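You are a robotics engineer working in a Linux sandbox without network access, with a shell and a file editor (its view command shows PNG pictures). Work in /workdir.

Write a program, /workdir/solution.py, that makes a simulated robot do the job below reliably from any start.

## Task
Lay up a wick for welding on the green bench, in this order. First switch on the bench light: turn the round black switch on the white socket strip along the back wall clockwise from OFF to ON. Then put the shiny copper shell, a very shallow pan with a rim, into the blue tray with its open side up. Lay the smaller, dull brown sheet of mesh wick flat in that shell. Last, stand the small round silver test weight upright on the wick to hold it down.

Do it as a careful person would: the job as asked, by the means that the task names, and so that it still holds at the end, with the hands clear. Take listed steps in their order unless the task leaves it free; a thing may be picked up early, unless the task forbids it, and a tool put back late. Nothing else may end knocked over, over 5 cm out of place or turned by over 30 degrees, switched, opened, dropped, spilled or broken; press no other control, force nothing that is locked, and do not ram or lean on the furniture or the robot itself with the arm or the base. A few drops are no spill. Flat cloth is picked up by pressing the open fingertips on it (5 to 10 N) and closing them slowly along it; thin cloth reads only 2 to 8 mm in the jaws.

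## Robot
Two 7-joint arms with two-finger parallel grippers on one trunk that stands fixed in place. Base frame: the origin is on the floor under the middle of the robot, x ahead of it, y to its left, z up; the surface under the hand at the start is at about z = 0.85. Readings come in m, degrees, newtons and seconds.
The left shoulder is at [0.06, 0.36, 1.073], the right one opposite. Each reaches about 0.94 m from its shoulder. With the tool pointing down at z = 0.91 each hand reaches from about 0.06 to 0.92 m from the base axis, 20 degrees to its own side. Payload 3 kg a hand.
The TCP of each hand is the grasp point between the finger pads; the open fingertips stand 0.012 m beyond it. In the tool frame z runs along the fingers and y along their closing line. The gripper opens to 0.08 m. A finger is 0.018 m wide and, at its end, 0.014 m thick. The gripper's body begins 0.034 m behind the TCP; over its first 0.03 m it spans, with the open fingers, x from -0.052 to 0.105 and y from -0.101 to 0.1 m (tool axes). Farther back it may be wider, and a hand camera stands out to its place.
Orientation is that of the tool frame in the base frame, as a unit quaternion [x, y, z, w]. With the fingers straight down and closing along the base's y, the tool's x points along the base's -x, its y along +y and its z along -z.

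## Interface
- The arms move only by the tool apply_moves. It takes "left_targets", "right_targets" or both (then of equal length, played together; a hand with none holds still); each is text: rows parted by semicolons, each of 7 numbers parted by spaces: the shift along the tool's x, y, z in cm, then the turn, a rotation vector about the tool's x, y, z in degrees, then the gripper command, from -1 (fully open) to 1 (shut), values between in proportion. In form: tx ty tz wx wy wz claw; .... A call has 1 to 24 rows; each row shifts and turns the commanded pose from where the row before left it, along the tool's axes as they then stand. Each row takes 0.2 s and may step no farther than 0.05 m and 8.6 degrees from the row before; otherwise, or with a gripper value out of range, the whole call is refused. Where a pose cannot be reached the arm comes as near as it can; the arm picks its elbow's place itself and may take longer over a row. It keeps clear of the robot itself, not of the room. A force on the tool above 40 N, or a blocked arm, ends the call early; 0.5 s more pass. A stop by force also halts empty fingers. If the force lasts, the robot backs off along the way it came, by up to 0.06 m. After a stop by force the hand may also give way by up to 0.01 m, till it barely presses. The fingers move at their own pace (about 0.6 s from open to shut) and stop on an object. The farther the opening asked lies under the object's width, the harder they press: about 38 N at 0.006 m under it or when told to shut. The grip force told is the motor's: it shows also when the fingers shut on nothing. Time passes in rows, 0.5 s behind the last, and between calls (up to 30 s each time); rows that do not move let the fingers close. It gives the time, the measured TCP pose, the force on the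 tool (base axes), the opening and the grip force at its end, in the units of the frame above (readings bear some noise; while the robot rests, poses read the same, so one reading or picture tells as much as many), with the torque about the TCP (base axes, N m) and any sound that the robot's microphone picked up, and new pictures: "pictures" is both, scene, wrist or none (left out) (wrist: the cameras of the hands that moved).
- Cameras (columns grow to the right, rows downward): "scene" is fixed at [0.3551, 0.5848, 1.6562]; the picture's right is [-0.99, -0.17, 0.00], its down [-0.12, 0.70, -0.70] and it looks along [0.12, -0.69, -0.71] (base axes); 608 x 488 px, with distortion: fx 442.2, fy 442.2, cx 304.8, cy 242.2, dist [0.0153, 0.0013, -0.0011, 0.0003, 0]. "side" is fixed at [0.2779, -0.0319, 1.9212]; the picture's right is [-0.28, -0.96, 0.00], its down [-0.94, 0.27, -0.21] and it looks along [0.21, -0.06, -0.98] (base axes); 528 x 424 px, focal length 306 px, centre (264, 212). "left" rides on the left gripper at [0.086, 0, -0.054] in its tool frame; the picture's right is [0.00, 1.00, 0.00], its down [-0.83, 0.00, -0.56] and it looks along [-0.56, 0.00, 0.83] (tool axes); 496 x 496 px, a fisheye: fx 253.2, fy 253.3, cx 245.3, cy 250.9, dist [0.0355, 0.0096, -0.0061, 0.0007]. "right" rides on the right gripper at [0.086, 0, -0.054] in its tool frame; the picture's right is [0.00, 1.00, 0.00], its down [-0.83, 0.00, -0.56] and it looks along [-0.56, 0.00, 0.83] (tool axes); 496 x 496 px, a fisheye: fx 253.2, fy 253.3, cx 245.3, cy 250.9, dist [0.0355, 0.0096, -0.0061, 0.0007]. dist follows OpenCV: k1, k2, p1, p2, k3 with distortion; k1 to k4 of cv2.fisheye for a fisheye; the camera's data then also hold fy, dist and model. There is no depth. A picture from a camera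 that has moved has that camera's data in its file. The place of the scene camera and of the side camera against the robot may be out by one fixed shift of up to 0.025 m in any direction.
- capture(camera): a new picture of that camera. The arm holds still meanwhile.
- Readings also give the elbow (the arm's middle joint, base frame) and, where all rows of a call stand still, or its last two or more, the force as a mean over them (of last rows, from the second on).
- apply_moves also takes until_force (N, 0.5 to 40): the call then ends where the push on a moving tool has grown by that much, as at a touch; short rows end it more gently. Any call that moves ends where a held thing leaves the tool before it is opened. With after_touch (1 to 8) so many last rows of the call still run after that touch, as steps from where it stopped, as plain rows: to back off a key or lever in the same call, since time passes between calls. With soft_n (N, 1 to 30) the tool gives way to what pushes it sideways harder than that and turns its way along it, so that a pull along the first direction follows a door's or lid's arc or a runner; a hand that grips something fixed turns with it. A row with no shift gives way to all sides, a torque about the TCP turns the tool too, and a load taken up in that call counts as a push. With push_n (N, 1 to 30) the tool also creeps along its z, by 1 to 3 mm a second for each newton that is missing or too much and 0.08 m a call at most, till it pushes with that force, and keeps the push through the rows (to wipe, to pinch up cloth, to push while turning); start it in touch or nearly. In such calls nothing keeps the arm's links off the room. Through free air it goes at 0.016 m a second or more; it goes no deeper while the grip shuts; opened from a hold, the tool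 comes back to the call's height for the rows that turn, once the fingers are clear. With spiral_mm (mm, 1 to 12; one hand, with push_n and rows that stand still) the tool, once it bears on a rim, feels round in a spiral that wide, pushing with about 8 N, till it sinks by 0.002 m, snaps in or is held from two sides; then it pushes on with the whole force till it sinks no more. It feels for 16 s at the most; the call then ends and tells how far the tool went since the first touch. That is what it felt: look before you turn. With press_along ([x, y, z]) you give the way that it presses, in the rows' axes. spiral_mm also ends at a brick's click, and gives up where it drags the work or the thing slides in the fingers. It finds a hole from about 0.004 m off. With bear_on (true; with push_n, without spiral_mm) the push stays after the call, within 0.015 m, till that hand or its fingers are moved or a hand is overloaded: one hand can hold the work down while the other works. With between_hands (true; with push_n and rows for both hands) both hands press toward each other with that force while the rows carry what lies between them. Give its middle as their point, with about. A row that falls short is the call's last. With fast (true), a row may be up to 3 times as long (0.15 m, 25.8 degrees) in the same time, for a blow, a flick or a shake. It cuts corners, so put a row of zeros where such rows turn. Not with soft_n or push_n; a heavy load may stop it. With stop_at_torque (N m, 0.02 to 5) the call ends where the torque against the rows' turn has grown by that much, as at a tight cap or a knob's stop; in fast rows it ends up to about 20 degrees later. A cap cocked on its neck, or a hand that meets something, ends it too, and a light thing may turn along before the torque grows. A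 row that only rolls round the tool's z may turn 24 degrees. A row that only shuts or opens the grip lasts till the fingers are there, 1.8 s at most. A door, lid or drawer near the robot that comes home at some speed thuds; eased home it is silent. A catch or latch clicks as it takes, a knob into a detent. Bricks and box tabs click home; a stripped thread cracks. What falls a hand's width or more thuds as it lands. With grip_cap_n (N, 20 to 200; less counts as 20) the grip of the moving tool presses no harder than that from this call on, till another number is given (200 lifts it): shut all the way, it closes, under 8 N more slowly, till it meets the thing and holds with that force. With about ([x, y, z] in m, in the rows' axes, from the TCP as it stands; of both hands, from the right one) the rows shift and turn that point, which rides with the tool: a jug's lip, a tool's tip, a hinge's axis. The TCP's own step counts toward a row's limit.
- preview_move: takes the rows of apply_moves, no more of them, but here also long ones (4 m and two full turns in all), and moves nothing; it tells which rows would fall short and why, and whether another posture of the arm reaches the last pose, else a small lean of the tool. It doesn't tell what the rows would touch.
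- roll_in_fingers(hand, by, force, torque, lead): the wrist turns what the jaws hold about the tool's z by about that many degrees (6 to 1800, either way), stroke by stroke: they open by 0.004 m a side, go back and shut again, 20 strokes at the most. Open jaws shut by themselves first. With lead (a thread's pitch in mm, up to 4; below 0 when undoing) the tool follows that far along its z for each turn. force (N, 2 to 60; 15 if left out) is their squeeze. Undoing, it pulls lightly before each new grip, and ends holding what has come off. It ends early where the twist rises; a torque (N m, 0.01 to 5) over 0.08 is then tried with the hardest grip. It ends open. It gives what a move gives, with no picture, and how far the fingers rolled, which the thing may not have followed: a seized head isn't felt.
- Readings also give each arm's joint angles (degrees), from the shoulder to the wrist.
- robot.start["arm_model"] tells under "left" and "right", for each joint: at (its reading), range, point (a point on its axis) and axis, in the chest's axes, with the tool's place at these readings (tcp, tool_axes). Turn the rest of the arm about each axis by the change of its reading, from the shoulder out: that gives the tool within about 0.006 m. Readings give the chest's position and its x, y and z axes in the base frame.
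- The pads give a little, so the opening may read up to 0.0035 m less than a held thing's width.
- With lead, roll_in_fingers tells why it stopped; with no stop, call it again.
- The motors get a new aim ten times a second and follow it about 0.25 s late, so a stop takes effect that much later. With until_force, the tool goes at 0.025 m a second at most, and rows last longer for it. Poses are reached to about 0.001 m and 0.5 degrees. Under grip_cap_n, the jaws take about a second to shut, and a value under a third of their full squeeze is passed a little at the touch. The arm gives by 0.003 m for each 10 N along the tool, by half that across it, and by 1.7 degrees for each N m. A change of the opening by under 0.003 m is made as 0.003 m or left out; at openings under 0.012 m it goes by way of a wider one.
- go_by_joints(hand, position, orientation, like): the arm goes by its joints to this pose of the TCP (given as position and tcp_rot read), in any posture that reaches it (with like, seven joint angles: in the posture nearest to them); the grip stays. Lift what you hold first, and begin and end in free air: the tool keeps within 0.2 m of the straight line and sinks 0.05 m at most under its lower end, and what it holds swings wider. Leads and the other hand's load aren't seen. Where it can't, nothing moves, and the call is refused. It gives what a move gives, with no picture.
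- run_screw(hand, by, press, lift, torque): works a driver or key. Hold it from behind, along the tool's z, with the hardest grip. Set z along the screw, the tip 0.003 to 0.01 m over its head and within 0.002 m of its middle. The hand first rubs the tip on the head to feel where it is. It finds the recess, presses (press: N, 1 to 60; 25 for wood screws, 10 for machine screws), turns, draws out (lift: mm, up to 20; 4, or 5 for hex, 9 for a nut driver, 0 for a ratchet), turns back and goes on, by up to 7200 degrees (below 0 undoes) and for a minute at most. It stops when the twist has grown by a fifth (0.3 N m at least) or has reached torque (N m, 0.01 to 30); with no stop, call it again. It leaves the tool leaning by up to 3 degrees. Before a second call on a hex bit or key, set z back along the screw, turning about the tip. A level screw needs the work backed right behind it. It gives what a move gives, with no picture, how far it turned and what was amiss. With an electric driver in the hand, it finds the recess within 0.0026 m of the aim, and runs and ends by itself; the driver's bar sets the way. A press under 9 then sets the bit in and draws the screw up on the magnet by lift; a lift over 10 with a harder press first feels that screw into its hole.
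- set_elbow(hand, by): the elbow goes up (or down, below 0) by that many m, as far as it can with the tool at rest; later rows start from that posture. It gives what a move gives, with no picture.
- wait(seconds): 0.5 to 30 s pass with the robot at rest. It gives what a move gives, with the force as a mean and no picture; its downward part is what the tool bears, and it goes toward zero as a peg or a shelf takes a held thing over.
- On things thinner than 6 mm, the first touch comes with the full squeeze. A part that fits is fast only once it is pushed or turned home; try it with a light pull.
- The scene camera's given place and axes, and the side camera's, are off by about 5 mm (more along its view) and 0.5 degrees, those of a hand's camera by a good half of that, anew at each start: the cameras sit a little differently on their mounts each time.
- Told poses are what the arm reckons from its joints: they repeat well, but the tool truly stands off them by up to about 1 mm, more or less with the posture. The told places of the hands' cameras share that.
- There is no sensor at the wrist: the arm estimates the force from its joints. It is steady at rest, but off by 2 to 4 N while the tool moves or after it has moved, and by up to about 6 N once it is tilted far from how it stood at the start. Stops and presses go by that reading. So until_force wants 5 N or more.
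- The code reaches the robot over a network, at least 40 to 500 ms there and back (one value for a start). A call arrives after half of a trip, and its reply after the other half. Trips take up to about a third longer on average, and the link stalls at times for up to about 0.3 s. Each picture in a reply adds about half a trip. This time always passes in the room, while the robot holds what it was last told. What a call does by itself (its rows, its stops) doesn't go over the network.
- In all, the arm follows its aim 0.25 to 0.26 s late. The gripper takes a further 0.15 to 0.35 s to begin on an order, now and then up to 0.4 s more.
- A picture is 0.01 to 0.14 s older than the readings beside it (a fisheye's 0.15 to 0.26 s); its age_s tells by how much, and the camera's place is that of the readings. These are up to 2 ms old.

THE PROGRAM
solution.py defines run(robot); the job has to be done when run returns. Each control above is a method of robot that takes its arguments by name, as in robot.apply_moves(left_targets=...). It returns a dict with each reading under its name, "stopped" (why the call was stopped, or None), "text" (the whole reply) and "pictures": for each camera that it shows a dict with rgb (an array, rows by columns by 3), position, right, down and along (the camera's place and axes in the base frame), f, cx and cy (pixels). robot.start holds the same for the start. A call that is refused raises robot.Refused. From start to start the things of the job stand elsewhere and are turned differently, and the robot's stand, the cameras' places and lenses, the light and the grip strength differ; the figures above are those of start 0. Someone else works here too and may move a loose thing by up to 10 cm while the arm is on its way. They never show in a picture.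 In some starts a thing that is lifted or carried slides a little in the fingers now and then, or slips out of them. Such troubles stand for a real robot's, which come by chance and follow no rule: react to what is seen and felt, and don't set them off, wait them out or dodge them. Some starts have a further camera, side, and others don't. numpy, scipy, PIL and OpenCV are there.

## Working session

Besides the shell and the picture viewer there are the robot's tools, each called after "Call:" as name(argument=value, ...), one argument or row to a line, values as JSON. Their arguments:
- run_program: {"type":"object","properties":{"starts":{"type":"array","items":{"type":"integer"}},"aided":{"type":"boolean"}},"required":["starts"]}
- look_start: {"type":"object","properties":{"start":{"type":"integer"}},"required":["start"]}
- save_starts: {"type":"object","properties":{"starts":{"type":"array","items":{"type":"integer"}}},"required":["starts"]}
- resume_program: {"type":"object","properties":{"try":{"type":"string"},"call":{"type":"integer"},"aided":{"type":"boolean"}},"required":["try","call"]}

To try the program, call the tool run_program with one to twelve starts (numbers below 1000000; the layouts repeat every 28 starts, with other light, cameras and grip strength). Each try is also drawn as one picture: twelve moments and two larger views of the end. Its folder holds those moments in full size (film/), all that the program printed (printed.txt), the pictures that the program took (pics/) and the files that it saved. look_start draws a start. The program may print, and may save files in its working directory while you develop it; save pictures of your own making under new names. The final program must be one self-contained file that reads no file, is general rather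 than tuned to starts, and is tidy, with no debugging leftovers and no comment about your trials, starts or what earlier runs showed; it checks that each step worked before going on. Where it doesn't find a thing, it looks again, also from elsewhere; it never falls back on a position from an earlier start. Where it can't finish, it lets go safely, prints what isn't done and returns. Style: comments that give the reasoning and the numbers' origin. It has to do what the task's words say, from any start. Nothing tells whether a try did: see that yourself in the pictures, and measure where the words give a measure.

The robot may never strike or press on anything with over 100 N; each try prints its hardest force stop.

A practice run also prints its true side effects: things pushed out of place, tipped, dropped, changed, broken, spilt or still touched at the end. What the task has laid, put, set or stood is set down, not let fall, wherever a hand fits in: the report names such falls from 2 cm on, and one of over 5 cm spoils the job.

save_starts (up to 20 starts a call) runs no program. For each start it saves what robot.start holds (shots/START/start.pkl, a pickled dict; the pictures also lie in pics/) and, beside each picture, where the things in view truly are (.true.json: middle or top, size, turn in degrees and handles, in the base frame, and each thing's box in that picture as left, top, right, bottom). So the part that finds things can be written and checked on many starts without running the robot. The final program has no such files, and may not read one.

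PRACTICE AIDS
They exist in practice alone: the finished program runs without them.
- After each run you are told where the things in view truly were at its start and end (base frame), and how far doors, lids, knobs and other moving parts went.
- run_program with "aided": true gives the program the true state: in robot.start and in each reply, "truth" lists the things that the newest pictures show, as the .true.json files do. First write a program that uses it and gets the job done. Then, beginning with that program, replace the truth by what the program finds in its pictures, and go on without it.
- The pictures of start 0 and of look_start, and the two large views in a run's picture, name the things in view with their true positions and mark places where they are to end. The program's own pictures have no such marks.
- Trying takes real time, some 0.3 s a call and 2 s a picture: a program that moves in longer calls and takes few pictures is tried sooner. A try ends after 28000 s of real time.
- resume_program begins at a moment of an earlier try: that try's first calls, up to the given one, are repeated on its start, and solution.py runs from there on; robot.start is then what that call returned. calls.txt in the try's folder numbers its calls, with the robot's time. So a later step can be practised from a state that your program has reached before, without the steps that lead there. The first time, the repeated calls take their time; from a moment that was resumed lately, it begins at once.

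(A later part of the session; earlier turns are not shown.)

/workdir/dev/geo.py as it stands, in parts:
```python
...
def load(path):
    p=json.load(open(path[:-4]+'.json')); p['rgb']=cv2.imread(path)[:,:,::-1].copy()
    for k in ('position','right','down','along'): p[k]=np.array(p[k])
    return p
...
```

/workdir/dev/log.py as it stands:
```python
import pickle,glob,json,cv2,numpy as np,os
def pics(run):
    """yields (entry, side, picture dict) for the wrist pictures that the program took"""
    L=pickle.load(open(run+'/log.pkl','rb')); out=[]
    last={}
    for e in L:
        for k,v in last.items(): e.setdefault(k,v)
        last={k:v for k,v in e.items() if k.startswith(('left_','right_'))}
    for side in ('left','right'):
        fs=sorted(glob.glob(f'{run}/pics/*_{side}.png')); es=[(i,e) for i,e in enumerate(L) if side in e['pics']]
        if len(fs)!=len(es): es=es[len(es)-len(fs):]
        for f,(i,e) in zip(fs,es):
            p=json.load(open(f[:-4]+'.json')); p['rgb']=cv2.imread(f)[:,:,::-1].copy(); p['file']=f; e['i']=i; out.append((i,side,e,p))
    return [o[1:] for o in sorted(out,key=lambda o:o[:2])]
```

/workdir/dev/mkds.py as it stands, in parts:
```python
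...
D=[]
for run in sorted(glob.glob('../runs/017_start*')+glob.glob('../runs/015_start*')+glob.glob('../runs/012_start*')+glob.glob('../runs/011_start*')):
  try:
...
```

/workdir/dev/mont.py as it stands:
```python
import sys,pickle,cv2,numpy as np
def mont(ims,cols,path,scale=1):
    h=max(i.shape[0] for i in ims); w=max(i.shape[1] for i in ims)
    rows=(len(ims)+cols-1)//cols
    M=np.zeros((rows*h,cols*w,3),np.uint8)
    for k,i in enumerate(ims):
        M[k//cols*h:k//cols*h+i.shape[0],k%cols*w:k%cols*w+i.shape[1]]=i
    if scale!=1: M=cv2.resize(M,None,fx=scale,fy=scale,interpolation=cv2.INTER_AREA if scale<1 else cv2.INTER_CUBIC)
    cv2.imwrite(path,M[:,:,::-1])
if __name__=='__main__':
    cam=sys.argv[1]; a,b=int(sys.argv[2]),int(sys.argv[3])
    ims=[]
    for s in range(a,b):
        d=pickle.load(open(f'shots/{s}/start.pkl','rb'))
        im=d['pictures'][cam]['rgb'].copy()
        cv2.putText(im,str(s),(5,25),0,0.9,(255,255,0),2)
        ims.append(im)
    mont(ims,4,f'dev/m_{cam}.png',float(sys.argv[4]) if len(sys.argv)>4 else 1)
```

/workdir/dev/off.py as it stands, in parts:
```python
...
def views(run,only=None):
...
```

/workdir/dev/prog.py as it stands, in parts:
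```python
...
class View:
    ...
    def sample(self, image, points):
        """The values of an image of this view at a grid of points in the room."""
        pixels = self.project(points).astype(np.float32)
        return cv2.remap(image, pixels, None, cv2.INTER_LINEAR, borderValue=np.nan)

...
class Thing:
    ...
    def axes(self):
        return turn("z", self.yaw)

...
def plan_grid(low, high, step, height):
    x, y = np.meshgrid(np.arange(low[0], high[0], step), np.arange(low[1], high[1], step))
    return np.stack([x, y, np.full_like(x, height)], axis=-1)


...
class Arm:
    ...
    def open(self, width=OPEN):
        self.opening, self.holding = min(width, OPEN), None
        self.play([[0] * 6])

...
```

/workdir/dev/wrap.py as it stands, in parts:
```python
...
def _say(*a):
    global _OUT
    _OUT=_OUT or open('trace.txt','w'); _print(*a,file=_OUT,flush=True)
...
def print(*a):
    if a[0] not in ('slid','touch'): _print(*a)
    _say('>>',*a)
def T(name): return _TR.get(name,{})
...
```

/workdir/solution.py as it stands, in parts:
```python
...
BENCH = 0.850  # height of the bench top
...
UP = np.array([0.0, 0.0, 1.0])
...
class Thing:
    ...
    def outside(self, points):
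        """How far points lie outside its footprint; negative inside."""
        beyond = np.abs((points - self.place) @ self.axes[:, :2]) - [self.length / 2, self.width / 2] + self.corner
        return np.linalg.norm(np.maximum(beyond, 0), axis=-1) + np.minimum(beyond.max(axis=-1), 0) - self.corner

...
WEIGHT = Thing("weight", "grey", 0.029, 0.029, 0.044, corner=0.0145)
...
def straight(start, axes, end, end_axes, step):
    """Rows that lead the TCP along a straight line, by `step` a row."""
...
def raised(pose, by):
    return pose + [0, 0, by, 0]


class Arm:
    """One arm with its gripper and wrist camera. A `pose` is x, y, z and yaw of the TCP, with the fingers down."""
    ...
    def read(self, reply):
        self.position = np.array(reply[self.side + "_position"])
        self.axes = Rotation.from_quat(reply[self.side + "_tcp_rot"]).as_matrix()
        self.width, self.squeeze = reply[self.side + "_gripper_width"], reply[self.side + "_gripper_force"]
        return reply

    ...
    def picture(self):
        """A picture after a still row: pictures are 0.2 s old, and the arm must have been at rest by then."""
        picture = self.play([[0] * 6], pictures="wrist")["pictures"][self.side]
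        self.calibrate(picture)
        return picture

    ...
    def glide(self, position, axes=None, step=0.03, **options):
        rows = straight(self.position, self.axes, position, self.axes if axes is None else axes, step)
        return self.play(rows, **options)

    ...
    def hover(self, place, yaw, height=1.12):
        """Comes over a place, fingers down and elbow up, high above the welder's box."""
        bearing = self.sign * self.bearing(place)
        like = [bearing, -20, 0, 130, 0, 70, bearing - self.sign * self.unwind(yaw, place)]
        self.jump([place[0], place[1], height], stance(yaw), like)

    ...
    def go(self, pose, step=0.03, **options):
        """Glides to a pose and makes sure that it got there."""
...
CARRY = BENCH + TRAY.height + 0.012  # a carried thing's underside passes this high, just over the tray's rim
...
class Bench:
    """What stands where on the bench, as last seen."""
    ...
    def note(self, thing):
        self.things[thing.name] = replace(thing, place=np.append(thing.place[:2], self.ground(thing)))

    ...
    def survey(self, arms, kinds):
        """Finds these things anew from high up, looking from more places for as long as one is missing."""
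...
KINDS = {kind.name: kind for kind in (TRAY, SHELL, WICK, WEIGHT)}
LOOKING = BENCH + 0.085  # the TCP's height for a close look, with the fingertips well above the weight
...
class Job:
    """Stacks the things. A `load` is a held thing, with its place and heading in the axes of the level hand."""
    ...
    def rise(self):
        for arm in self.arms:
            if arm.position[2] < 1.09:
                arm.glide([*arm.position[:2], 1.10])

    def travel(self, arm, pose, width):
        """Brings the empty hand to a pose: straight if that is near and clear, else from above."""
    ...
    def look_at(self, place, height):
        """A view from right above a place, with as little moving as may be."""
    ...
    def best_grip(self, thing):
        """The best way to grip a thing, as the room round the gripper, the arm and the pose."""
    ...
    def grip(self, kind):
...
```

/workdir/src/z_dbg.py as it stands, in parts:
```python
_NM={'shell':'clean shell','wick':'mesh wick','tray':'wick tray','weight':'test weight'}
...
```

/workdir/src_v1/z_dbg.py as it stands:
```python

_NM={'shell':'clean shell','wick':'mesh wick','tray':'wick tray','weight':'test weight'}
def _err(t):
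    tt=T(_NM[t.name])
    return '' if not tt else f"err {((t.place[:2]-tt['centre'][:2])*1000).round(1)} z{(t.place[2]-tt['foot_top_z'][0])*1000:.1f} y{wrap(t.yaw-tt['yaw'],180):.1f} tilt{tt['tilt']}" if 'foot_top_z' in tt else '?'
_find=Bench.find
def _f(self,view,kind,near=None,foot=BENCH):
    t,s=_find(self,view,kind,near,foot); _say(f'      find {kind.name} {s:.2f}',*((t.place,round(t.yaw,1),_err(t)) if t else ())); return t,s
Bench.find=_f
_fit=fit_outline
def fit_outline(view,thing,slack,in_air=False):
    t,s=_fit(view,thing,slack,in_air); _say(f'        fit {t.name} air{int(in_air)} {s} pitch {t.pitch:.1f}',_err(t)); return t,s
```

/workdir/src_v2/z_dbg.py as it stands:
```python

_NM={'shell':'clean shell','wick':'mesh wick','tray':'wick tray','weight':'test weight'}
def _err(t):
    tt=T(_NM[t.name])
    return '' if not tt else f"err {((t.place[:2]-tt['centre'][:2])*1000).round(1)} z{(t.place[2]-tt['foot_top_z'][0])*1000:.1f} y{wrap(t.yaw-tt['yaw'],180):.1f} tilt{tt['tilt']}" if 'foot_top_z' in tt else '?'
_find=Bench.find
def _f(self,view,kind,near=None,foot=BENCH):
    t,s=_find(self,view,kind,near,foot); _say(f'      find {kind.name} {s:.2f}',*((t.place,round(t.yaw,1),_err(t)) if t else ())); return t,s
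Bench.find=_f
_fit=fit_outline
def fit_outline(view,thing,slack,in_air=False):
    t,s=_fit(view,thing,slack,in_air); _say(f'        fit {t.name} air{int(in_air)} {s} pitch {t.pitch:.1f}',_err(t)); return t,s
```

```bash
cd /workdir && cat > dev/moved.py <<'E'
import pickle,sys,numpy as np
L=pickle.load(open(sys.argv[1]+'/log.pkl','rb')); name=sys.argv[2] if len(sys.argv)>2 else 'wick tray'
last=None
for i,e in enumerate(L):
    t=e['known'].get(name)
    if t is None: continue
    if last is not None and (np.linalg.norm(np.subtract(t['centre'],last['centre']))>0.0025 or abs(t['yaw']-last['yaw'])>2): 
        print(i,{k:v for k,v in e['kw'].items() if 'targets' not in k},np.round(np.subtract(t['centre'],last['centre'])*1000),t['yaw']-last['yaw'],e['stopped'])
    elif e['stopped'] and 'push' not in str(e['stopped']) and 'touch' not in str(e['stopped']): print('  ',i,str(e['stopped'])[:100])
    last=t
E
python3 dev/moved.py runs/021_start20; grep -E "#####|DROP|>>" runs/021_start20/trace.txt | cut -c1-140
```

```text
   39 stopped in row 9 (right hand): the force on the tool changed by as much as was asked; the commanded 
   42 stopped in row 11 (right hand): the force on the tool changed by as much as was asked; the commanded
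   45 stopped in row 9 (right hand): the force on the tool changed by as much as was asked; the commanded 
   48 stopped in row 10 (right hand): the force on the tool changed by as much as was asked; the commanded
   51 stopped in row 9 (right hand): the force on the tool changed by as much as was asked; the commanded 
   54 stopped in row 11 (right hand): the force on the tool passed its limit at 40 N (the readings are fro
   67 stopped in row 5 (right hand): the force on the tool changed by as much as was asked; the commanded 
   68 stopped in row 3 (right hand): the force on the tool changed by as much as was asked; the commanded 
70 {'push_n': 4} [ 3. -2.  0.] 2.0 None
   81 stopped in row 8 (right hand): the force on the tool changed by as much as was asked; the commanded 
   84 stopped in row 11 (right hand): the force on the tool changed by as much as was asked; the commanded
   97 stopped in row 7 (right hand): the force on the tool changed by as much as was asked; the commanded 
   98 stopped in row 2 (right hand): the force on the tool changed by as much as was asked; the commanded 
   110 stopped in row 20 (right hand): the force on the tool changed by as much as was asked; the commanded
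   133 stopped in row 11 (left hand): the force on the tool changed by as much as was asked; the commanded 
   136 stopped in row 10 (left hand): the force on the tool changed by as much as was asked; the commanded 
   139 stopped in row 11 (left hand): the force on the tool changed by as much as was asked; the commanded 
   142 stopped in row 11 (left hand): the force on the tool changed by as much as was asked; the commanded 
155 {'until_force': 5} [17.  7.  0.] 1.0 stopped in row 8 (left hand): the force on the tool passed its limit at 40 N (the readings are from after the stop); the commanded pose is now the measured one
   156 stopped in row 13 (left hand): the force on the tool changed by as much as was asked; the commanded 
   173 stopped in row 11 (right hand): the force on the tool changed by as much as was asked; the commanded
   176 stopped in row 9 (right hand): the force on the tool changed by as much as was asked; the commanded 
   179 stopped in row 11 (right hand): the force on the tool changed by as much as was asked; the commanded
   192 stopped in row 8 (right hand): the force on the tool changed by as much as was asked; the commanded 
   193 stopped in row 12 (right hand): the force on the tool changed by as much as was asked; the commanded
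   207 stopped in row 8 (right hand): the force on the tool changed by as much as was asked; the commanded 
   210 stopped in row 12 (right hand): the force on the tool changed by as much as was asked; the commanded
223 {'until_force': 5} [11.  5. -1.] 1.0 stopped in row 9 (right hand): the force on the tool passed its limit at 40 N (the readings are from after the stop); the commanded pose is now the measured one
   224 stopped in row 3 (right hand): the force on the tool changed by as much as was asked; the commanded 
   233 stopped in row 16 (right hand): the force on the tool changed by as much as was asked; the commanded
   248 stopped in row 11 (right hand): the force on the tool changed by as much as was asked; the commanded
   251 stopped in row 9 (right hand): the force on the tool changed by as much as was asked; the commanded 
   254 stopped in row 9 (right hand): the force on the tool changed by as much as was asked; the commanded 
   257 stopped in row 9 (right hand): the force on the tool changed by as much as was asked; the commanded 
   260 stopped in row 11 (right hand): the force on the tool changed by as much as was asked; the commanded
   265 stopped in row 16 (right hand): the force on the tool changed by as much as was asked; the commanded
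   284 stopped in row 15 (left hand): the force on the tool changed by as much as was asked; the commanded 
     next_action ##### step shell: shell None
>> With the shell: dropped
     next_action ##### step shell: shell (array([ 0.4334, -0.22  ,  0.85  ]), 15.0)
     next_action ##### step shell: shell None
>> With the shell: dropped
     next_action ##### step shell: shell (array([ 0.503, -0.049,  0.85 ]), np.float64(11.835600254259532))
     next_action ##### step wick: shell (array([ 0.5024, -0.0489,  0.85  ]), np.float64(12.119291727256138))
>> With the shell: the shell isn't under the fingertips
     next_action ##### step wick: wick None
>> With the wick: dropped
     next_action ##### step wick: wick (array([ 0.3774, -0.0723,  0.85  ]), 10.0)
     next_action ##### step wick: wick None
>> With the wick: dropped
     next_action ##### step wick: wick (array([ 0.3639, -0.0496,  0.85  ]), np.float64(1.9909953690997533))
     next_action ##### step wick: wick None
>> With the wick: dropped
     next_action ##### step wick: wick (array([ 0.3667, -0.0219,  0.85  ]), np.float64(12.189388672632791))
     next_action ##### step wick: wick (array([ 0.3642, -0.0151,  0.85  ]), np.float64(12.11631139525644))
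     next_action ##### step wick: wick None
     next_action ##### step weight: weight None
```

```bash
cd /workdir/dev && grep -B2 "under the fingertips" ../runs/021_start20/trace.txt ../runs/021_start7/trace.txt -h | cut -c1-120; cat > t48.py <<'E'
from off import *
ims=[]
for spec in sys.argv[1:]:
    run,idx=spec.split(':'); idx=[int(i) for i in idx.split(',')]
    for e,a,v in views('../runs/'+run,idx):
        im=np.uint8(v.rgb).copy(); cv2.putText(im,f"{run} {e['i']}",(3,14),0,0.5,(255,255,0),1); ims.append(im)
        b=a.position+P.plan_grid((-0.008,-0.004),(0.008,0.004),0.002,P.TIP)@a.axes.T
        if a.width<0.02: print(run,e['i'],np.nanmean(v.sample(v.maps['copper'],b)),np.nanmean(v.sample(v.red,b)),v.sample(v.rgb,b).mean((0,1)),np.nanmean(v.sample(v.maps['blue'],b)))
mont(ims,4,'m.png',float(0.9))
E
i20=$(grep -B1 "under the fingertips" ../runs/021_start20/trace.txt | head -1 | sed 's/.*\[\([0-9]*\)\] .*apply.*/\1/;s/ .*//'); grep -B1 "under the fingertips" ../runs/021_start20/trace.txt ../runs/021_start7/trace.txt -h | grep -o "^  \[[0-9]*\]"
```

```text
  [110] 200 apply r [ 0.4978 -0.0804  0.8677] F[0 0 0] w0.0160 q[ 22  15  10 134  -5  32  36] stopped in row 20 (right h
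  [111] 201 apply r [ 0.4978 -0.0804  0.8678] F[0 0 0] w0.0160 q[ 22  15  10 134  -5  32  36]
>> With the shell: the shell isn't under the fingertips
--
  [106] 214 apply l [0.4866 0.0958 0.878 ] F[-1  1  1] w0.0157 q[ 21  11  11 137  -4  32  64] stopped in row 3 (left han
  [107] 215 apply l [0.4866 0.0958 0.878 ] F[-1  1  2] w0.0157 q[ 21  11  11 137  -4  32  64]
>> With the wick: the wick isn't under the fingertips
  [111]
  [107]
```

```bash
cd /workdir/dev && python3 t48.py 021_start20:111,155,157,225 021_start7:107 021_start6:223,225,229
```

```text
021_start20 111 0.0 -0.9711843 [ 2.1338 18.515  37.9613] 1.0
021_start20 157 1.0 0.52924836 [48.8918 26.1654  2.52  ] 0.0
021_start20 225 1.0 0.53972757 [58.1274 30.8789  4.6736] 0.0
021_start7 107 0.25 -0.64176327 [17.3798 44.8902 85.2426] 1.0
```

View /workdir/dev/m.png

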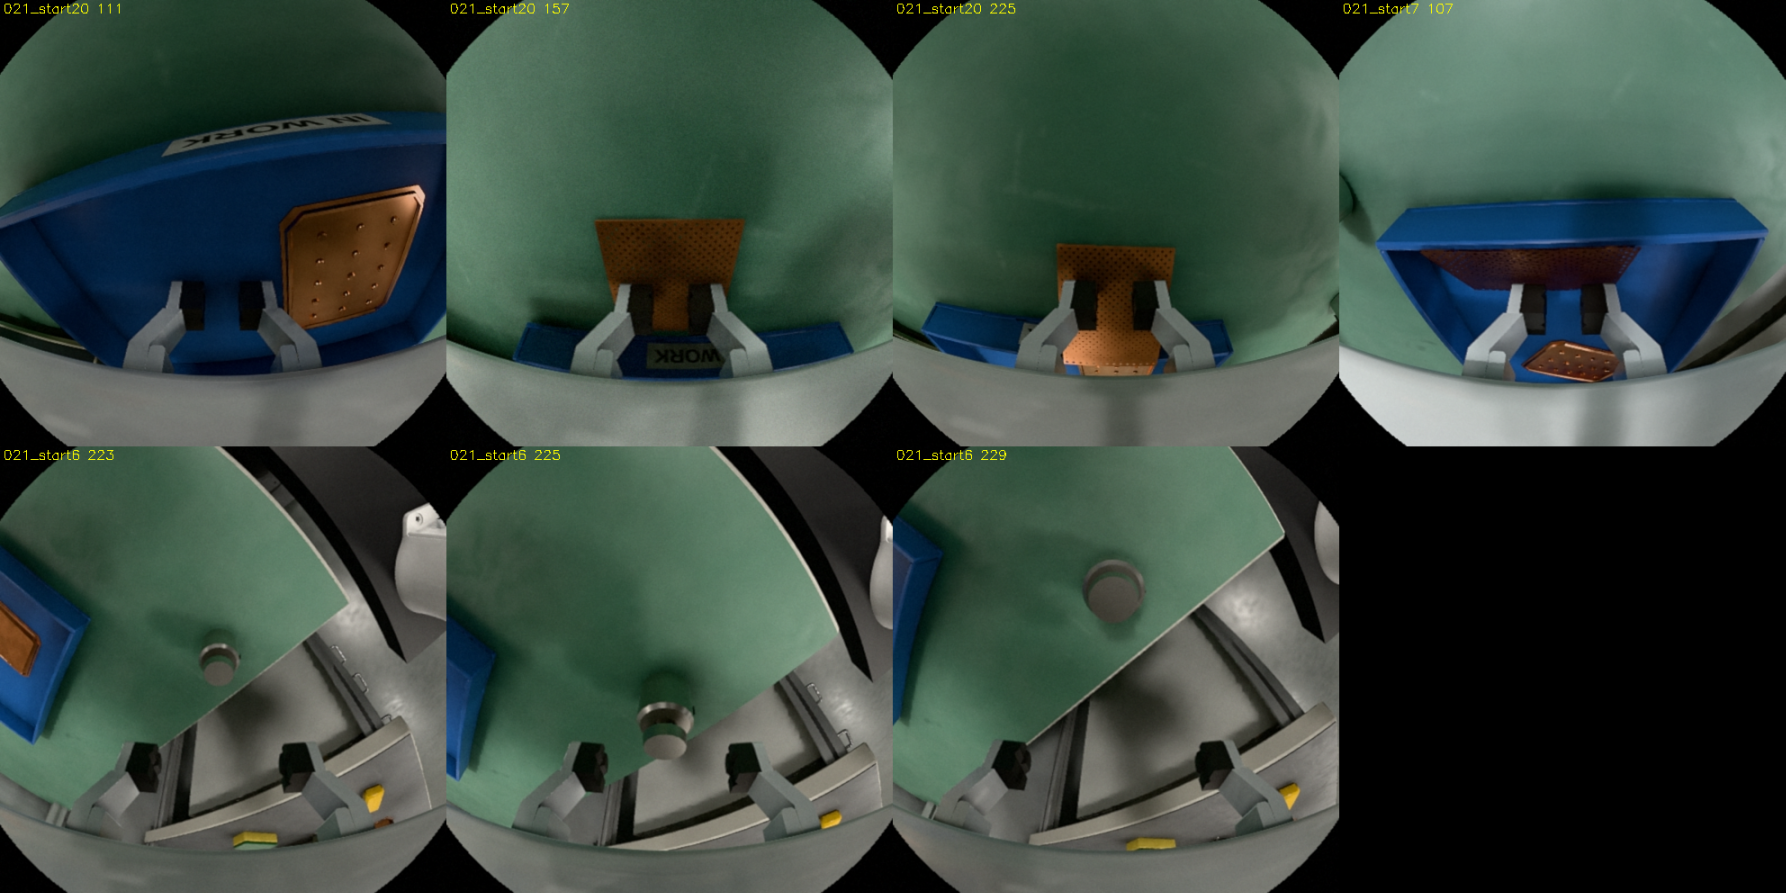

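```bash
cd /workdir && for r in runs/020_start* runs/021_start{0,7,9,16,20}; do echo -n "${r:5}: "; grep "find weight" $r/trace.txt | sed -E 's/ *find weight ([0-9.-]+)(.*err (\[[^]]*\]))?.*/\1\3/' | tr -d ' ' | tr '\n' ' ' | cut -c1-330; echo; done
```

```text
020_start0: 0.67[-1.2.2] 0.66[-4.-3.8] 0.74[-2.1.2] 0.74[-2.1.2] 0.72[-2.31.2] 

020_start1: 0.63[-1.12.6] 0.42 0.74[-0.10.6] 0.73[-0.10.6] 0.74[-1.10.6] 0.52[-0.2-0.3] 

020_start22: 0.92[-0.8-2.] 0.39 0.34 0.75[1.2-1.] 0.72[1.2-1.] 0.73[0.2-1.] 0.87[1.7-0.5] 

020_start3: 0.72[-0.22.9] 0.64[3.8-5.1] 0.38 0.74[0.8-1.1] 0.75[0.8-0.1] 0.72[0.5-0.4] 

020_start4: 0.68[-4.6-0.7] 0.61[-1.6-1.7] 0.52[-24.6-28.7] 0.53[-3.6-3.7] 0.71[-1.6-0.7] 0.72[-1.6-0.7] 0.52[-1.0.5] 

021_start0: 0.69[-0.81.3] 0.66[-3.8-3.7] 0.73[-1.81.3] 0.74[-1.81.3] 0.73[-1.51.] 

021_start7: 0.66[-0.5-2.4] 0.70[-0.51.6] 0.82[1.52.6] 0.75[-0.50.6] 0.73[0.50.6] 0.68[0.0.3] 

021_start9: 0.85[0.3-0.7] 0.53[274.3-236.7] 0.73[-0.7-1.7] 0.75[-0.7-0.7] 0.80[-0.7-1.3] 

021_start16: 0.97[-1.8-0.8] 0.49 0.64[0.20.2] 0.72[-0.80.2] 0.73[-0.80.2] 0.78[-1.60.4] 

021_start20: 0.49 0.85[-2.10.5] 0.53[-2.1-2.5] 0.60[-3.1-2.5] 0.68[-2.1-0.5] 0.74[-2.11.5] 0.75[-2.10.5] 0.58[-1.41.3] 
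```

```bash
cd /workdir && python3 - <<'E'
import pickle
L=pickle.load(open('runs/021_start9/log.pkl','rb'))
print(L[-1]['known']['test weight'])
for e in L:
    t=e['known'].get('clean shell')
    if t and t['tilt']>10: print(t); break
E
grep -n "find weight" runs/021_start9/trace.txt runs/020_start4/trace.txt | head -7 | cut -c1-150;  grep -B3 "find weight 0.52 " runs/020_start4/trace.txt | head -5 | cut -c1-120; grep -B14 "find weight 0.53" runs/021_start9/trace.txt | grep "\] .* apply" | cut -c1-80
```

```text
{'name': 'test weight', 'centre': [0.502, 0.139, 0.881], 'size': [0.029, 0.029, 0.044], 'yaw': 150.0, 'tilt': 0, 'foot_top_z': [0.859, 0.903]}
{'name': 'clean shell', 'centre': [0.478, 0.073, 0.868], 'size': [0.09, 0.07, 0.004], 'yaw': 21.0, 'tilt': 16, 'foot_top_z': [0.854, 0.883]}
runs/021_start9/trace.txt:42:      find weight 0.85 [0.2723 0.1213 0.85  ] 0.0 err [ 0.3 -0.7] z0.0 y35.0 tilt0
runs/021_start9/trace.txt:43:      find weight 0.53 [ 0.5463 -0.1147  0.85  ] 0.0 err [ 274.3 -236.7] z0.0 y35.0 tilt0
runs/021_start9/trace.txt:221:      find weight 0.73 [0.2713 0.1203 0.85  ] 0.0 err [-0.7 -1.7] z0.0 y35.0 tilt0
runs/021_start9/trace.txt:225:      find weight 0.75 [0.2713 0.1213 0.85  ] 0.0 err [-0.7 -0.7] z0.0 y35.0 tilt0
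runs/021_start9/trace.txt:240:      find weight 0.80 [0.5013 0.1377 0.8588] 0.0 err [-0.7 -1.3] z-0.2 y30.0 tilt0
runs/020_start4/trace.txt:42:      find weight 0.68 [0.4684 0.2483 0.85  ] 0.0 err [-4.6 -0.7] z0.0 y-20.0 tilt0
runs/020_start4/trace.txt:43:      find weight 0.61 [0.4714 0.2473 0.85  ] 0.0 err [-1.6 -1.7] z0.0 y-20.0 tilt0
  [92] 165 go_by r [0.2779 0.1291 1.1203] F[ 1  0 -1] w0.0800 q[ 46  -4  19 116   1  68 -44]
  [93] 167 apply r [0.2785 0.1289 0.9614] F[-1  1  1] w0.0699 q[ 53   6  13 128  -2  46 -41]
  [94] 168 apply r [0.2784 0.129  0.9615] F[-2  1 -1] w0.0699 q[ 53   6  13 128  -2  46 -41]
      find weight 0.52 [0.4484 0.2203 0.85  ] 0.0 err [-24.6 -28.7] z0.0 y-20.0 tilt0
--
  [29] 60 apply r [ 0.3801 -0.1998  1.1196] F[0 0 1] w0.0801 q[ 25 -36   1 146  
```

```bash
cd /workdir && cat > dev/x_tip.py <<'E'

def _tt(kind):
    t=T(_NM[kind.name]); return replace(kind,place=np.array([*t['centre'][:2],BENCH]),yaw=t['yaw']*(kind is not WEIGHT))
def run(robot):
    global _VERB
    _VERB=False
    arms=[Arm(robot,'left'),Arm(robot,'right')]
    bench=Bench(np.array(T('wick bench light switch')['centre'])+[0.011,0,0]); bench.survey(arms,KINDS.values()); job=Job(arms,bench)
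    job.next_step=lambda:WEIGHT
    rng=np.random.default_rng(int(abs(arms[0].position[0]+bench.things['tray'].place[0])*1e6))
    tray=bench.things['tray']; home=bench.things['weight'].place
    job.goals=lambda kind:[(tray.place+0.004*UP,y,0) for y in range(0,360,15)]
    for n in range(9):
        bench.note(_tt(WEIGHT))
        room,arm,pose=job.best_grip(bench.things['weight'])
        if room<0.002: _say('no room'); break
        job.travel(arm,raised(pose,0.06),0.056); arm.go(pose); job.grip(WEIGHT)
        arm.go(raised(arm.pose,CARRY-(pose[2]-0.02)))
        d=tray.place-home; d[2]=0; d/=np.linalg.norm(d)
        wall=next(home+d*f for f in np.arange(0,0.6,0.001) if tray.outside(home+d*f)<-0.003)
        aimat=wall+d*(-0.06 if n<3 else rng.uniform(-0.02,0.02)); aimat[2]=arm.position[2]
        lead=0.075
        arm.go(np.append(aimat-d*(lead+0.04),arm.yaw))
        rows=straight(arm.position,arm.axes,arm.position+d*0.1599,arm.axes,0.04)
        lines=[" ".join(f"{v:.4f}" for v in (*np.multiply(r[:3],100),0,0,0,0.6 if i<1 else -0.1)) for i,r in enumerate(rows)]
        arm.holding=None; arm.opening=0.044
        arm.read(robot.apply_moves(**{arm.side+'_targets':'; '.join(lines)}))
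        arm.glide(arm.position+0.05*UP); robot.wait(seconds=3); arm.picture()
        t=T('test weight'); c=np.array(t['centre'])
        _print(n,'aim %.0f'%((aimat-wall)@d*1000),'ends %.0f %.0f'%((c-wall)@d*1000,np.cross(d,c-wall)[2]*1000),'z',c[2],'tilt',t['tilt'],'yaw',t['yaw'])
        if t['tilt']>10 or c[2]>0.89: break
    else: return
    for h in (LOOKING,LOOKING+0.04,LOOKING+0.085):
        job.look_at(c,h)
        job.failed.append((job.arm,job.arm.yaw)); job.failed.append((job.arm,job.arm.yaw)); job.failed.append((job.arm,job.arm.yaw));job.failed.append((job.arm,job.arm.yaw))
    job.arm.go(np.array([*c[:2],0.97,job.arm.yaw])); job.arm.picture()
    job.rise(); 
    for a in sorted(arms, key=lambda arm: -arm.sign * arm.position[1]): a.hover([0.38,-a.sign*0.2],0); a.picture()
    _print('finally',T('test weight'))
E
cat src/[a-y]_*.py src/z_dbg.py dev/x_tip.py dev/wrap.py > solution.py
```

```text
(no output)
```

Call:
run_program(
  starts=[6,9,16,18,20,1],
  aided=true,
)

```text
start 6: the program ran to its end; ended at 45 s after 28 calls; force stops 0; side effects: weight tipped; picture: runs/022_start6/film.png
truly, at the start (base frame, m): wick bench light switch middle [0.929, -0.07, 1.05], turned to 0.0 degrees (shut 0.0, open 90.0); clean shell middle [0.413, -0.42, 0.852], turned -160.0 degrees; wick tray top [0.509, 0.025, 0.854], turned 2.0 degrees; mesh wick middle [0.424, -0.189, 0.851], turned -129.0 degrees; test weight middle [0.339, 0.199, 0.872], turned -168.0 degrees; spot welder power switch middle [0.548, -0.27, 0.91], turned to 0.0 degrees (shut 0.0, open 90.0); spot welder ram middle [0.635, -0.5, 1.049], slid to -0.0 (shut 0.0, open 0.04); spot welder lever middle [0.674, -0.551, 1.172], turned to -0.0 degrees (shut 0.0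, open 75.0); wick tray middle [0.509, 0.025, 0.864], turned 2.0 degrees; mesh roll middle [0.76, -0.034, 1.6], turned -90.0 degrees
truly, at the end (base frame, m): wick bench light switch middle [0.929, -0.07, 1.05], turned to 0.0 degrees (shut 0.0, open 90.0); clean shell middle [0.413, -0.42, 0.852], turned -160.0 degrees; wick tray top [0.509, 0.025, 0.854], turned 2.0 degrees; mesh wick middle [0.424, -0.189, 0.851], turned -129.0 degrees; test weight middle [0.399, 0.165, 0.865], turned 49.0 degrees; spot welder power switch middle [0.548, -0.27, 0.91], turned to 0.0 degrees (shut 0.0, open 90.0); wick tray middle [0.509, 0.025, 0.864], turned 2.0 degrees; spot welder ram middle [0.635, -0.5, 1.049], slid to -0.0 (shut 0.0, open 0.04)
truly, parts that move: wick bench light switch turns from 0 (shut) to 90 (open) degrees: 0 at the start, 0 to 0 on the way, 0 at the end; spot welder power switch turns from 0 (shut) to 90 (open) degrees: 0 at the start, 0 to 0 on the way, 0 at the end; spot welder ram slides from 0 (shut) to 40 (open) mm: -0 at the start, -0 to -0 on the way, -0 at the end; spot welder lever turns from 0 (shut) to 75 (open) degrees: -0 at the start, -0 to -0 on the way, -0 at the end; wick bench shells drawer slides from 0 (shut) to 384 (open) mm: 0 at the start, 0 to 0 on the way, 0 at the end
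0 aim -60 ends -73 20 z 0.865 tilt 90 yaw 49.0
finally {'name': 'test weight', 'centre': [0.399, 0.165, 0.865], 'size': [0.029, 0.029, 0.044], 'yaw': 49.0, 'tilt': 90, 'foot_top_z': [0.849, 0.881]}

start 9: the program ran to its end; ended at 174 s after 103 calls; force stops 0; side effects: weight tipped; picture: runs/022_start9/film.png
truly, at the start (base frame, m): wick bench light switch middle [0.929, -0.02, 1.05], turned to 0.0 degrees (shut 0.0, open 90.0); clean shell middle [0.402, -0.258, 0.852], turned 33.0 degrees; wick tray top [0.493, 0.143, 0.854], turned -71.0 degrees; mesh wick middle [0.343, -0.062, 0.851], turned -24.0 degrees; test weight middle [0.272, 0.122, 0.872], turned 145.0 degrees; spot welder ram middle [0.635, -0.45, 1.049], slid to -0.0 (shut 0.0, open 0.04); spot welder lever middle [0.674, -0.501, 1.172], turned to -0.0 degrees (shut 0.0, open 75.0); spot welder power switch middle [0.548, -0.22, 0.91], turned to 0.0 degrees (shut 0.0, open 90.0); mesh roll middle [0.759, 0.12, 1.6], turned -91.0 degrees; wick tray middle [0.493, 0.143, 0.864], turned -71.0 degrees
truly, at the end (base frame, m): wick bench light switch middle [0.929, -0.02, 1.05], turned to 0.0 degrees (shut 0.0, open 90.0); clean shell middle [0.402, -0.258, 0.852], turned 33.0 degrees; wick tray top [0.498, 0.145, 0.854], turned -71.0 degrees; mesh wick middle [0.343, -0.062, 0.851], turned -24.0 degrees; test weight middle [0.353, 0.114, 0.865], turned 111.0 degrees; spot welder power switch middle [0.548, -0.22, 0.91], turned to 0.0 degrees (shut 0.0, open 90.0); wick tray middle [0.498, 0.145, 0.864], turned -71.0 degrees; spot welder ram middle [0.635, -0.45, 1.049], slid to -0.0 (shut 0.0, open 0.04); spot welder lever middle [0.674, -0.501, 1.172],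 turned to -0.0 degrees (shut 0.0, open 75.0)
truly, parts that move: wick bench light switch turns from 0 (shut) to 90 (open) degrees: 0 at the start, 0 to 0 on the way, 0 at the end; spot welder ram slides from 0 (shut) to 40 (open) mm: -0 at the start, -0 to -0 on the way, -0 at the end; spot welder lever turns from 0 (shut) to 75 (open) degrees: -0 at the start, -0 to -0 on the way, -0 at the end; spot welder power switch turns from 0 (shut) to 90 (open) degrees: 0 at the start, 0 to 0 on the way, 0 at the end
0 aim -60 ends -100 3 z 0.872 tilt 0 yaw 143.0
1 aim -60 ends -98 1 z 0.872 tilt 0 yaw 143.0
2 aim -60 ends -78 21 z 0.872 tilt 0 yaw 116.0
3 aim 12 ends -37 -1 z 0.872 tilt 0 yaw 116.0
4 aim -8 ends -61 -1 z 0.872 tilt 0 yaw 117.0
5 aim 5 ends -22 -1 z 0.872 tilt 0 yaw 117.0
6 aim -8 ends -43 -6 z 0.872 tilt 0 yaw 67.0
7 aim -7 ends -26 4 z 0.872 tilt 0 yaw 68.0
8 aim 14 ends -64 -15 z 0.865 tilt 90 yaw 111.0
finally {'name': 'test weight', 'centre': [0.353, 0.114, 0.865], 'size': [0.029, 0.029, 0.044], 'yaw': 111.0, 'tilt': 90, 'foot_top_z': [0.844, 0.886]}

start 16: the program ran to its end; ended at 45 s after 28 calls; force stops 0; side effects: weight tipped; picture: runs/022_start16/film.png
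truly, at the start (base frame, m): wick bench light switch middle [0.929, -0.02, 1.05], turned to 0.0 degrees (shut 0.0, open 90.0); clean shell middle [0.434, -0.219, 0.852], turned -64.0 degrees; wick tray top [0.44, 0.011, 0.854], turned 108.0 degrees; mesh wick middle [0.271, 0.063, 0.851], turned 60.0 degrees; test weight middle [0.321, 0.2, 0.872], turned 84.0 degrees; spot welder ram middle [0.635, -0.45, 1.049], slid to -0.0 (shut 0.0, open 0.04); spot welder lever middle [0.674, -0.501, 1.172], turned to -0.0 degrees (shut 0.0, open 75.0); spot welder power switch middle [0.548, -0.22, 0.91], turned to 0.0 degrees (shut 0.0, open 90.0); wick tray middle [0.44, 0.011, 0.864], turned 108.0 degrees; powder can middle [0.764, -0.199, 1.574], turned -88.0 degrees
truly, at the end (base frame, m): wick bench light switch middle [0.929, -0.02, 1.05], turned to 0.0 degrees (shut 0.0, open 90.0); clean shell middle [0.434, -0.219, 0.852], turned -64.0 degrees; wick tray top [0.44, 0.011, 0.854], turned 108.0 degrees; mesh wick middle [0.271, 0.063, 0.851], turned 60.0 degrees; test weight middle [0.356, 0.164, 0.865], turned 49.0 degrees; spot welder power switch middle [0.548, -0.22, 0.91], turned to 0.0 degrees (shut 0.0, open 90.0); wick tray middle [0.44, 0.011, 0.864], turned 108.0 degrees; spot welder ram middle [0.635, -0.45, 1.049], slid to -0.0 (shut 0.0, open 0.04); spot welder lever middle [0.674, -0.501, 1.172], turned to -0.0 degrees (shut 0.0, open 75.0)
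truly, parts that move: wick bench light switch turns from 0 (shut) to 90 (open) degrees: 0 at the start, 0 to 0 on the way, 0 at the end; spot welder ram slides from 0 (shut) to 40 (open) mm: -0 at the start, -0 to -0 on the way, -0 at the end; spot welder lever turns from 0 (shut) to 75 (open) degrees: -0 at the start, -0 to -0 on the way, -0 at the end; spot welder power switch turns from 0 (shut) to 90 (open) degrees: 0 at the start, 0 to 0 on the way, 0 at the end; wick bench shells drawer slides from 0 (shut) to 384 (open) mm: 0 at the start, 0 to 0 on the way, 0 at the end
0 aim -60 ends -66 12 z 0.865 tilt 90 yaw 49.0
finally {'name': 'test weight', 'centre': [0.356, 0.164, 0.865], 'size': [0.029, 0.029, 0.044], 'yaw': 49.0, 'tilt': 90, 'foot_top_z': [0.845, 0.886]}

start 18: the program ran to its end; ended at 82 s after 46 calls; force stops 0; side effects: weight tipped; picture: runs/022_start18/film.png
truly, at the start (base frame, m): wick bench light switch middle [0.929, -0.07, 1.05], turned to 0.0 degrees (shut 0.0, open 90.0); clean shell middle [0.342, -0.387, 0.852], turned -129.0 degrees; wick tray top [0.469, 0.029, 0.854], turned 115.0 degrees; mesh wick middle [0.357, -0.218, 0.851], turned -98.0 degrees; test weight middle [0.304, 0.139, 0.872], turned 173.0 degrees; spot welder ram middle [0.635, -0.5, 1.049], slid to -0.0 (shut 0.0, open 0.04); spot welder power switch middle [0.548, -0.27, 0.91], turned to 0.0 degrees (shut 0.0, open 90.0); spot welder lever middle [0.673, -0.551, 1.172], turned to -0.0 degrees (shut 0.0, open 75.0); powder can middle [0.765, -0.369, 1.574], turned -92.0 degrees; wick tray middle [0.469, 0.029, 0.864], turned 115.0 degrees
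truly, at the end (base frame, m): wick bench light switch middle [0.929, -0.07, 1.05], turned to 0.0 degrees (shut 0.0, open 90.0); clean shell middle [0.342, -0.387, 0.852], turned -129.0 degrees; wick tray top [0.469, 0.029, 0.854], turned 115.0 degrees; mesh wick middle [0.357, -0.218, 0.851], turned -98.0 degrees; test weight middle [0.325, 0.116, 0.865], turned -129.0 degrees; spot welder power switch middle [0.548, -0.27, 0.91], turned to 0.0 degrees (shut 0.0, open 90.0); wick tray middle [0.469, 0.029, 0.864], turned 115.0 degrees; spot welder ram middle [0.635, -0.5, 1.049], slid to -0.0 (shut 0.0, open 0.04)
truly, parts that move: wick bench light switch turns from 0 (shut) to 90 (open) degrees: 0 at the start, 0 to 0 on the way, 0 at the end; spot welder ram slides from 0 (shut) to 40 (open) mm: -0 at the start, -0 to -0 on the way, -0 at the end; spot welder power switch turns from 0 (shut) to 90 (open) degrees: 0 at the start, 0 to 0 on the way, 0 at the end; spot welder lever turns from 0 (shut) to 75 (open) degrees: -0 at the start, -0 to -0 on the way, -0 at the end
0 aim -60 ends -94 -13 z 0.872 tilt 0 yaw 164.0
1 aim -60 ends -103 -2 z 0.872 tilt 0 yaw 164.0
2 aim -60 ends -45 -8 z 0.865 tilt 90 yaw -129.0
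finally {'name': 'test weight', 'centre': [0.325, 0.116, 0.865], 'size': [0.029, 0.029, 0.044], 'yaw': -129.0, 'tilt': 90, 'foot_top_z': [0.844, 0.886]}

start 20: the program ran to its end; ended at 108 s after 64 calls; force stops 0; side effects: weight tipped; picture: runs/022_start20/film.png
truly, at the start (base frame, m): wick bench light switch middle [0.929, -0.07, 1.05], turned to 0.0 degrees (shut 0.0, open 90.0); clean shell middle [0.343, -0.42, 0.852], turned 67.0 degrees; wick tray top [0.5, -0.049, 0.855], turned -80.0 degrees; mesh wick middle [0.324, -0.175, 0.851], turned 134.0 degrees; test weight middle [0.391, 0.186, 0.872], turned 91.0 degrees; spot welder ram middle [0.635, -0.5, 1.049], slid to -0.0 (shut 0.0, open 0.04); spot welder power switch middle [0.548, -0.27, 0.91], turned to 0.0 degrees (shut 0.0, open 90.0); spot welder lever middle [0.674, -0.551, 1.172], turned to -0.0 degrees (shut 0.0, open 75.0); wick tray middle [0.5, -0.049, 0.865], turned -80.0 degrees
truly, at the end (base frame, m): wick bench light switch middle [0.929, -0.07, 1.05], turned to 0.0 degrees (shut 0.0, open 90.0); clean shell middle [0.343, -0.42, 0.852], turned 67.0 degrees; wick tray top [0.5, -0.049, 0.855], turned -80.0 degrees; mesh wick middle [0.324, -0.175, 0.851], turned 134.0 degrees; test weight middle [0.508, -0.072, 0.87], turned -23.0 degrees; spot welder power switch middle [0.548, -0.27, 0.91], turned to 0.0 degrees (shut 0.0, open 90.0); wick tray middle [0.5, -0.049, 0.865], turned -80.0 degrees; spot welder ram middle [0.635, -0.5, 1.049], slid to -0.0 (shut 0.0, open 0.04)
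truly, parts that move: wick bench light switch turns from 0 (shut) to 90 (open) degrees: 0 at the start, 0 to 0 on the way, 0 at the end; spot welder ram slides from 0 (shut) to 40 (open) mm: -0 at the start, -0 to -0 on the way, -0 at the end; spot welder power switch turns from 0 (shut) to 90 (open) degrees: 0 at the start, 0 to 0 on the way, 0 at the end; spot welder lever turns from 0 (shut) to 75 (open) degrees: -0 at the start, -0 to -0 on the way, -0 at the end
0 aim -60 ends -85 1 z 0.872 tilt 0 yaw 90.0
1 aim -60 ends -78 0 z 0.872 tilt 0 yaw 90.0
2 aim -60 ends -94 1 z 0.872 tilt 0 yaw 90.0
3 aim 11 ends -24 -1 z 0.872 tilt 0 yaw 90.0
4 aim -1 ends 136 -1 z 0.87 tilt 90 yaw -23.0
finally {'name': 'test weight', 'centre': [0.508, -0.072, 0.87], 'size': [0.029, 0.029, 0.044], 'yaw': -23.0, 'tilt': 90, 'foot_top_z': [0.849, 0.891]}

start 1: the program crashed; ended at 45 s after 24 calls; force stops 2, the hardest at 40 N; side effects: weight is still touched; picture: runs/022_start1/film.png
truly, at the start (base frame, m): wick bench light switch middle [0.929, -0.02, 1.05], turned to 0.0 degrees (shut 0.0, open 90.0); clean shell middle [0.302, -0.047, 0.852], turned -10.0 degrees; wick tray top [0.457, -0.005, 0.854], turned 95.0 degrees; mesh wick middle [0.315, -0.151, 0.851], turned -42.0 degrees; test weight middle [0.257, 0.145, 0.872], turned -120.0 degrees; spot welder ram middle [0.635, -0.45, 1.049], slid to -0.0 (shut 0.0, open 0.04); spot welder lever middle [0.673, -0.501, 1.172], turned to -0.0 degrees (shut 0.0, open 75.0); spot welder power switch middle [0.548, -0.22, 0.91], turned to 0.0 degrees (shut 0.0, open 90.0); mesh roll middle [0.76, 0.12, 1.6], turned -91.0 degrees; wick tray middle [0.457, -0.005, 0.864], turned 95.0 degrees
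truly, at the end (base frame, m): wick bench light switch middle [0.929, -0.02, 1.05], turned to 0.0 degrees (shut 0.0, open 90.0); clean shell middle [0.302, -0.047, 0.852], turned -10.0 degrees; wick tray top [0.457, -0.005, 0.854], turned 95.0 degrees; mesh wick middle [0.315, -0.151, 0.851], turned -42.0 degrees; test weight middle [0.548, -0.029, 0.914], turned -119.0 degrees; wick tray middle [0.457, -0.005, 0.864], turned 95.0 degrees; spot welder power switch middle [0.548, -0.22, 0.91], turned to 0.0 degrees (shut 0.0, open 90.0); wick bench shells drawer middle [0.437, 0.024, 0.638], slid to 0.0 (shut 0.0, open 0.384); contact thermometer middle [0.375, 0.764, 0.862], turned 70.0 degrees
truly, parts that move: wick bench light switch turns from 0 (shut) to 90 (open) degrees: 0 at the start, 0 to 0 on the way, 0 at the end; spot welder ram slides from 0 (shut) to 40 (open) mm: -0 at the start, -0 to -0 on the way, -0 at the end; spot welder lever turns from 0 (shut) to 75 (open) degrees: -0 at the start, -0 to -0 on the way, -0 at the end; spot welder power switch turns from 0 (shut) to 90 (open) degrees: 0 at the start, 0 to 0 on the way, 0 at the end; wick bench shells drawer slides from 0 (shut) to 384 (open) mm: 0 at the start, 0 to 0 on the way, 0 at the end
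Traceback (most recent call last):
  File "solution.py", line 1342, in run
    try: _run(_Proxy(robot))
         ~~~~^^^^^^^^^^^^^^^
  File "solution.py", line 1294, in run
    arm.go(np.append(aimat-d*(lead+0.04),arm.yaw))
    ~~~~~~^^^^^^^^^^^^^^^^^^^^^^^^^^^^^^^^^^^^^^^^
  File "solution.py", line 586, in go
    raise Trouble(f"the {self.side} hand didn't get where it was sent: {stopped}")
<run_path>.Trouble: the right hand didn't get where it was sent: stopped in row 2 (right hand): the force on the tool passed its limit at 40 N (the readings are from after the stop); the commanded pose is now the measured one
```

```bash
cd /workdir/dev && cat > t49.py <<'E'
from off import *
import glob
ims=[]
for run in sorted(glob.glob('../runs/'+sys.argv[1])):
  k=0
  for e,a,v in views(run):
    t=e['known'].get('test weight')
    if not t or t['tilt']<45: continue
    c=np.array(t['centre']); g=P.plan_grid(c[:2]-0.04,c[:2]+0.04,0.0003,c[2])
    im=np.uint8(np.nan_to_num(v.sample(v.rgb,g)))[:267,:267].copy(); cv2.putText(im,f"{run[-7:]} {e['i']} z{a.position[2]:.2f} y{t['yaw']}",(3,14),0,0.5,(255,255,0),1); ims.append(im); k+=1
  while k%7: ims.append(np.zeros((267,267,3),np.uint8)); k+=1
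mont(ims,7,'m.png',1)
E
python3 t49.py '022_start*'
```

```text
(no output)
```

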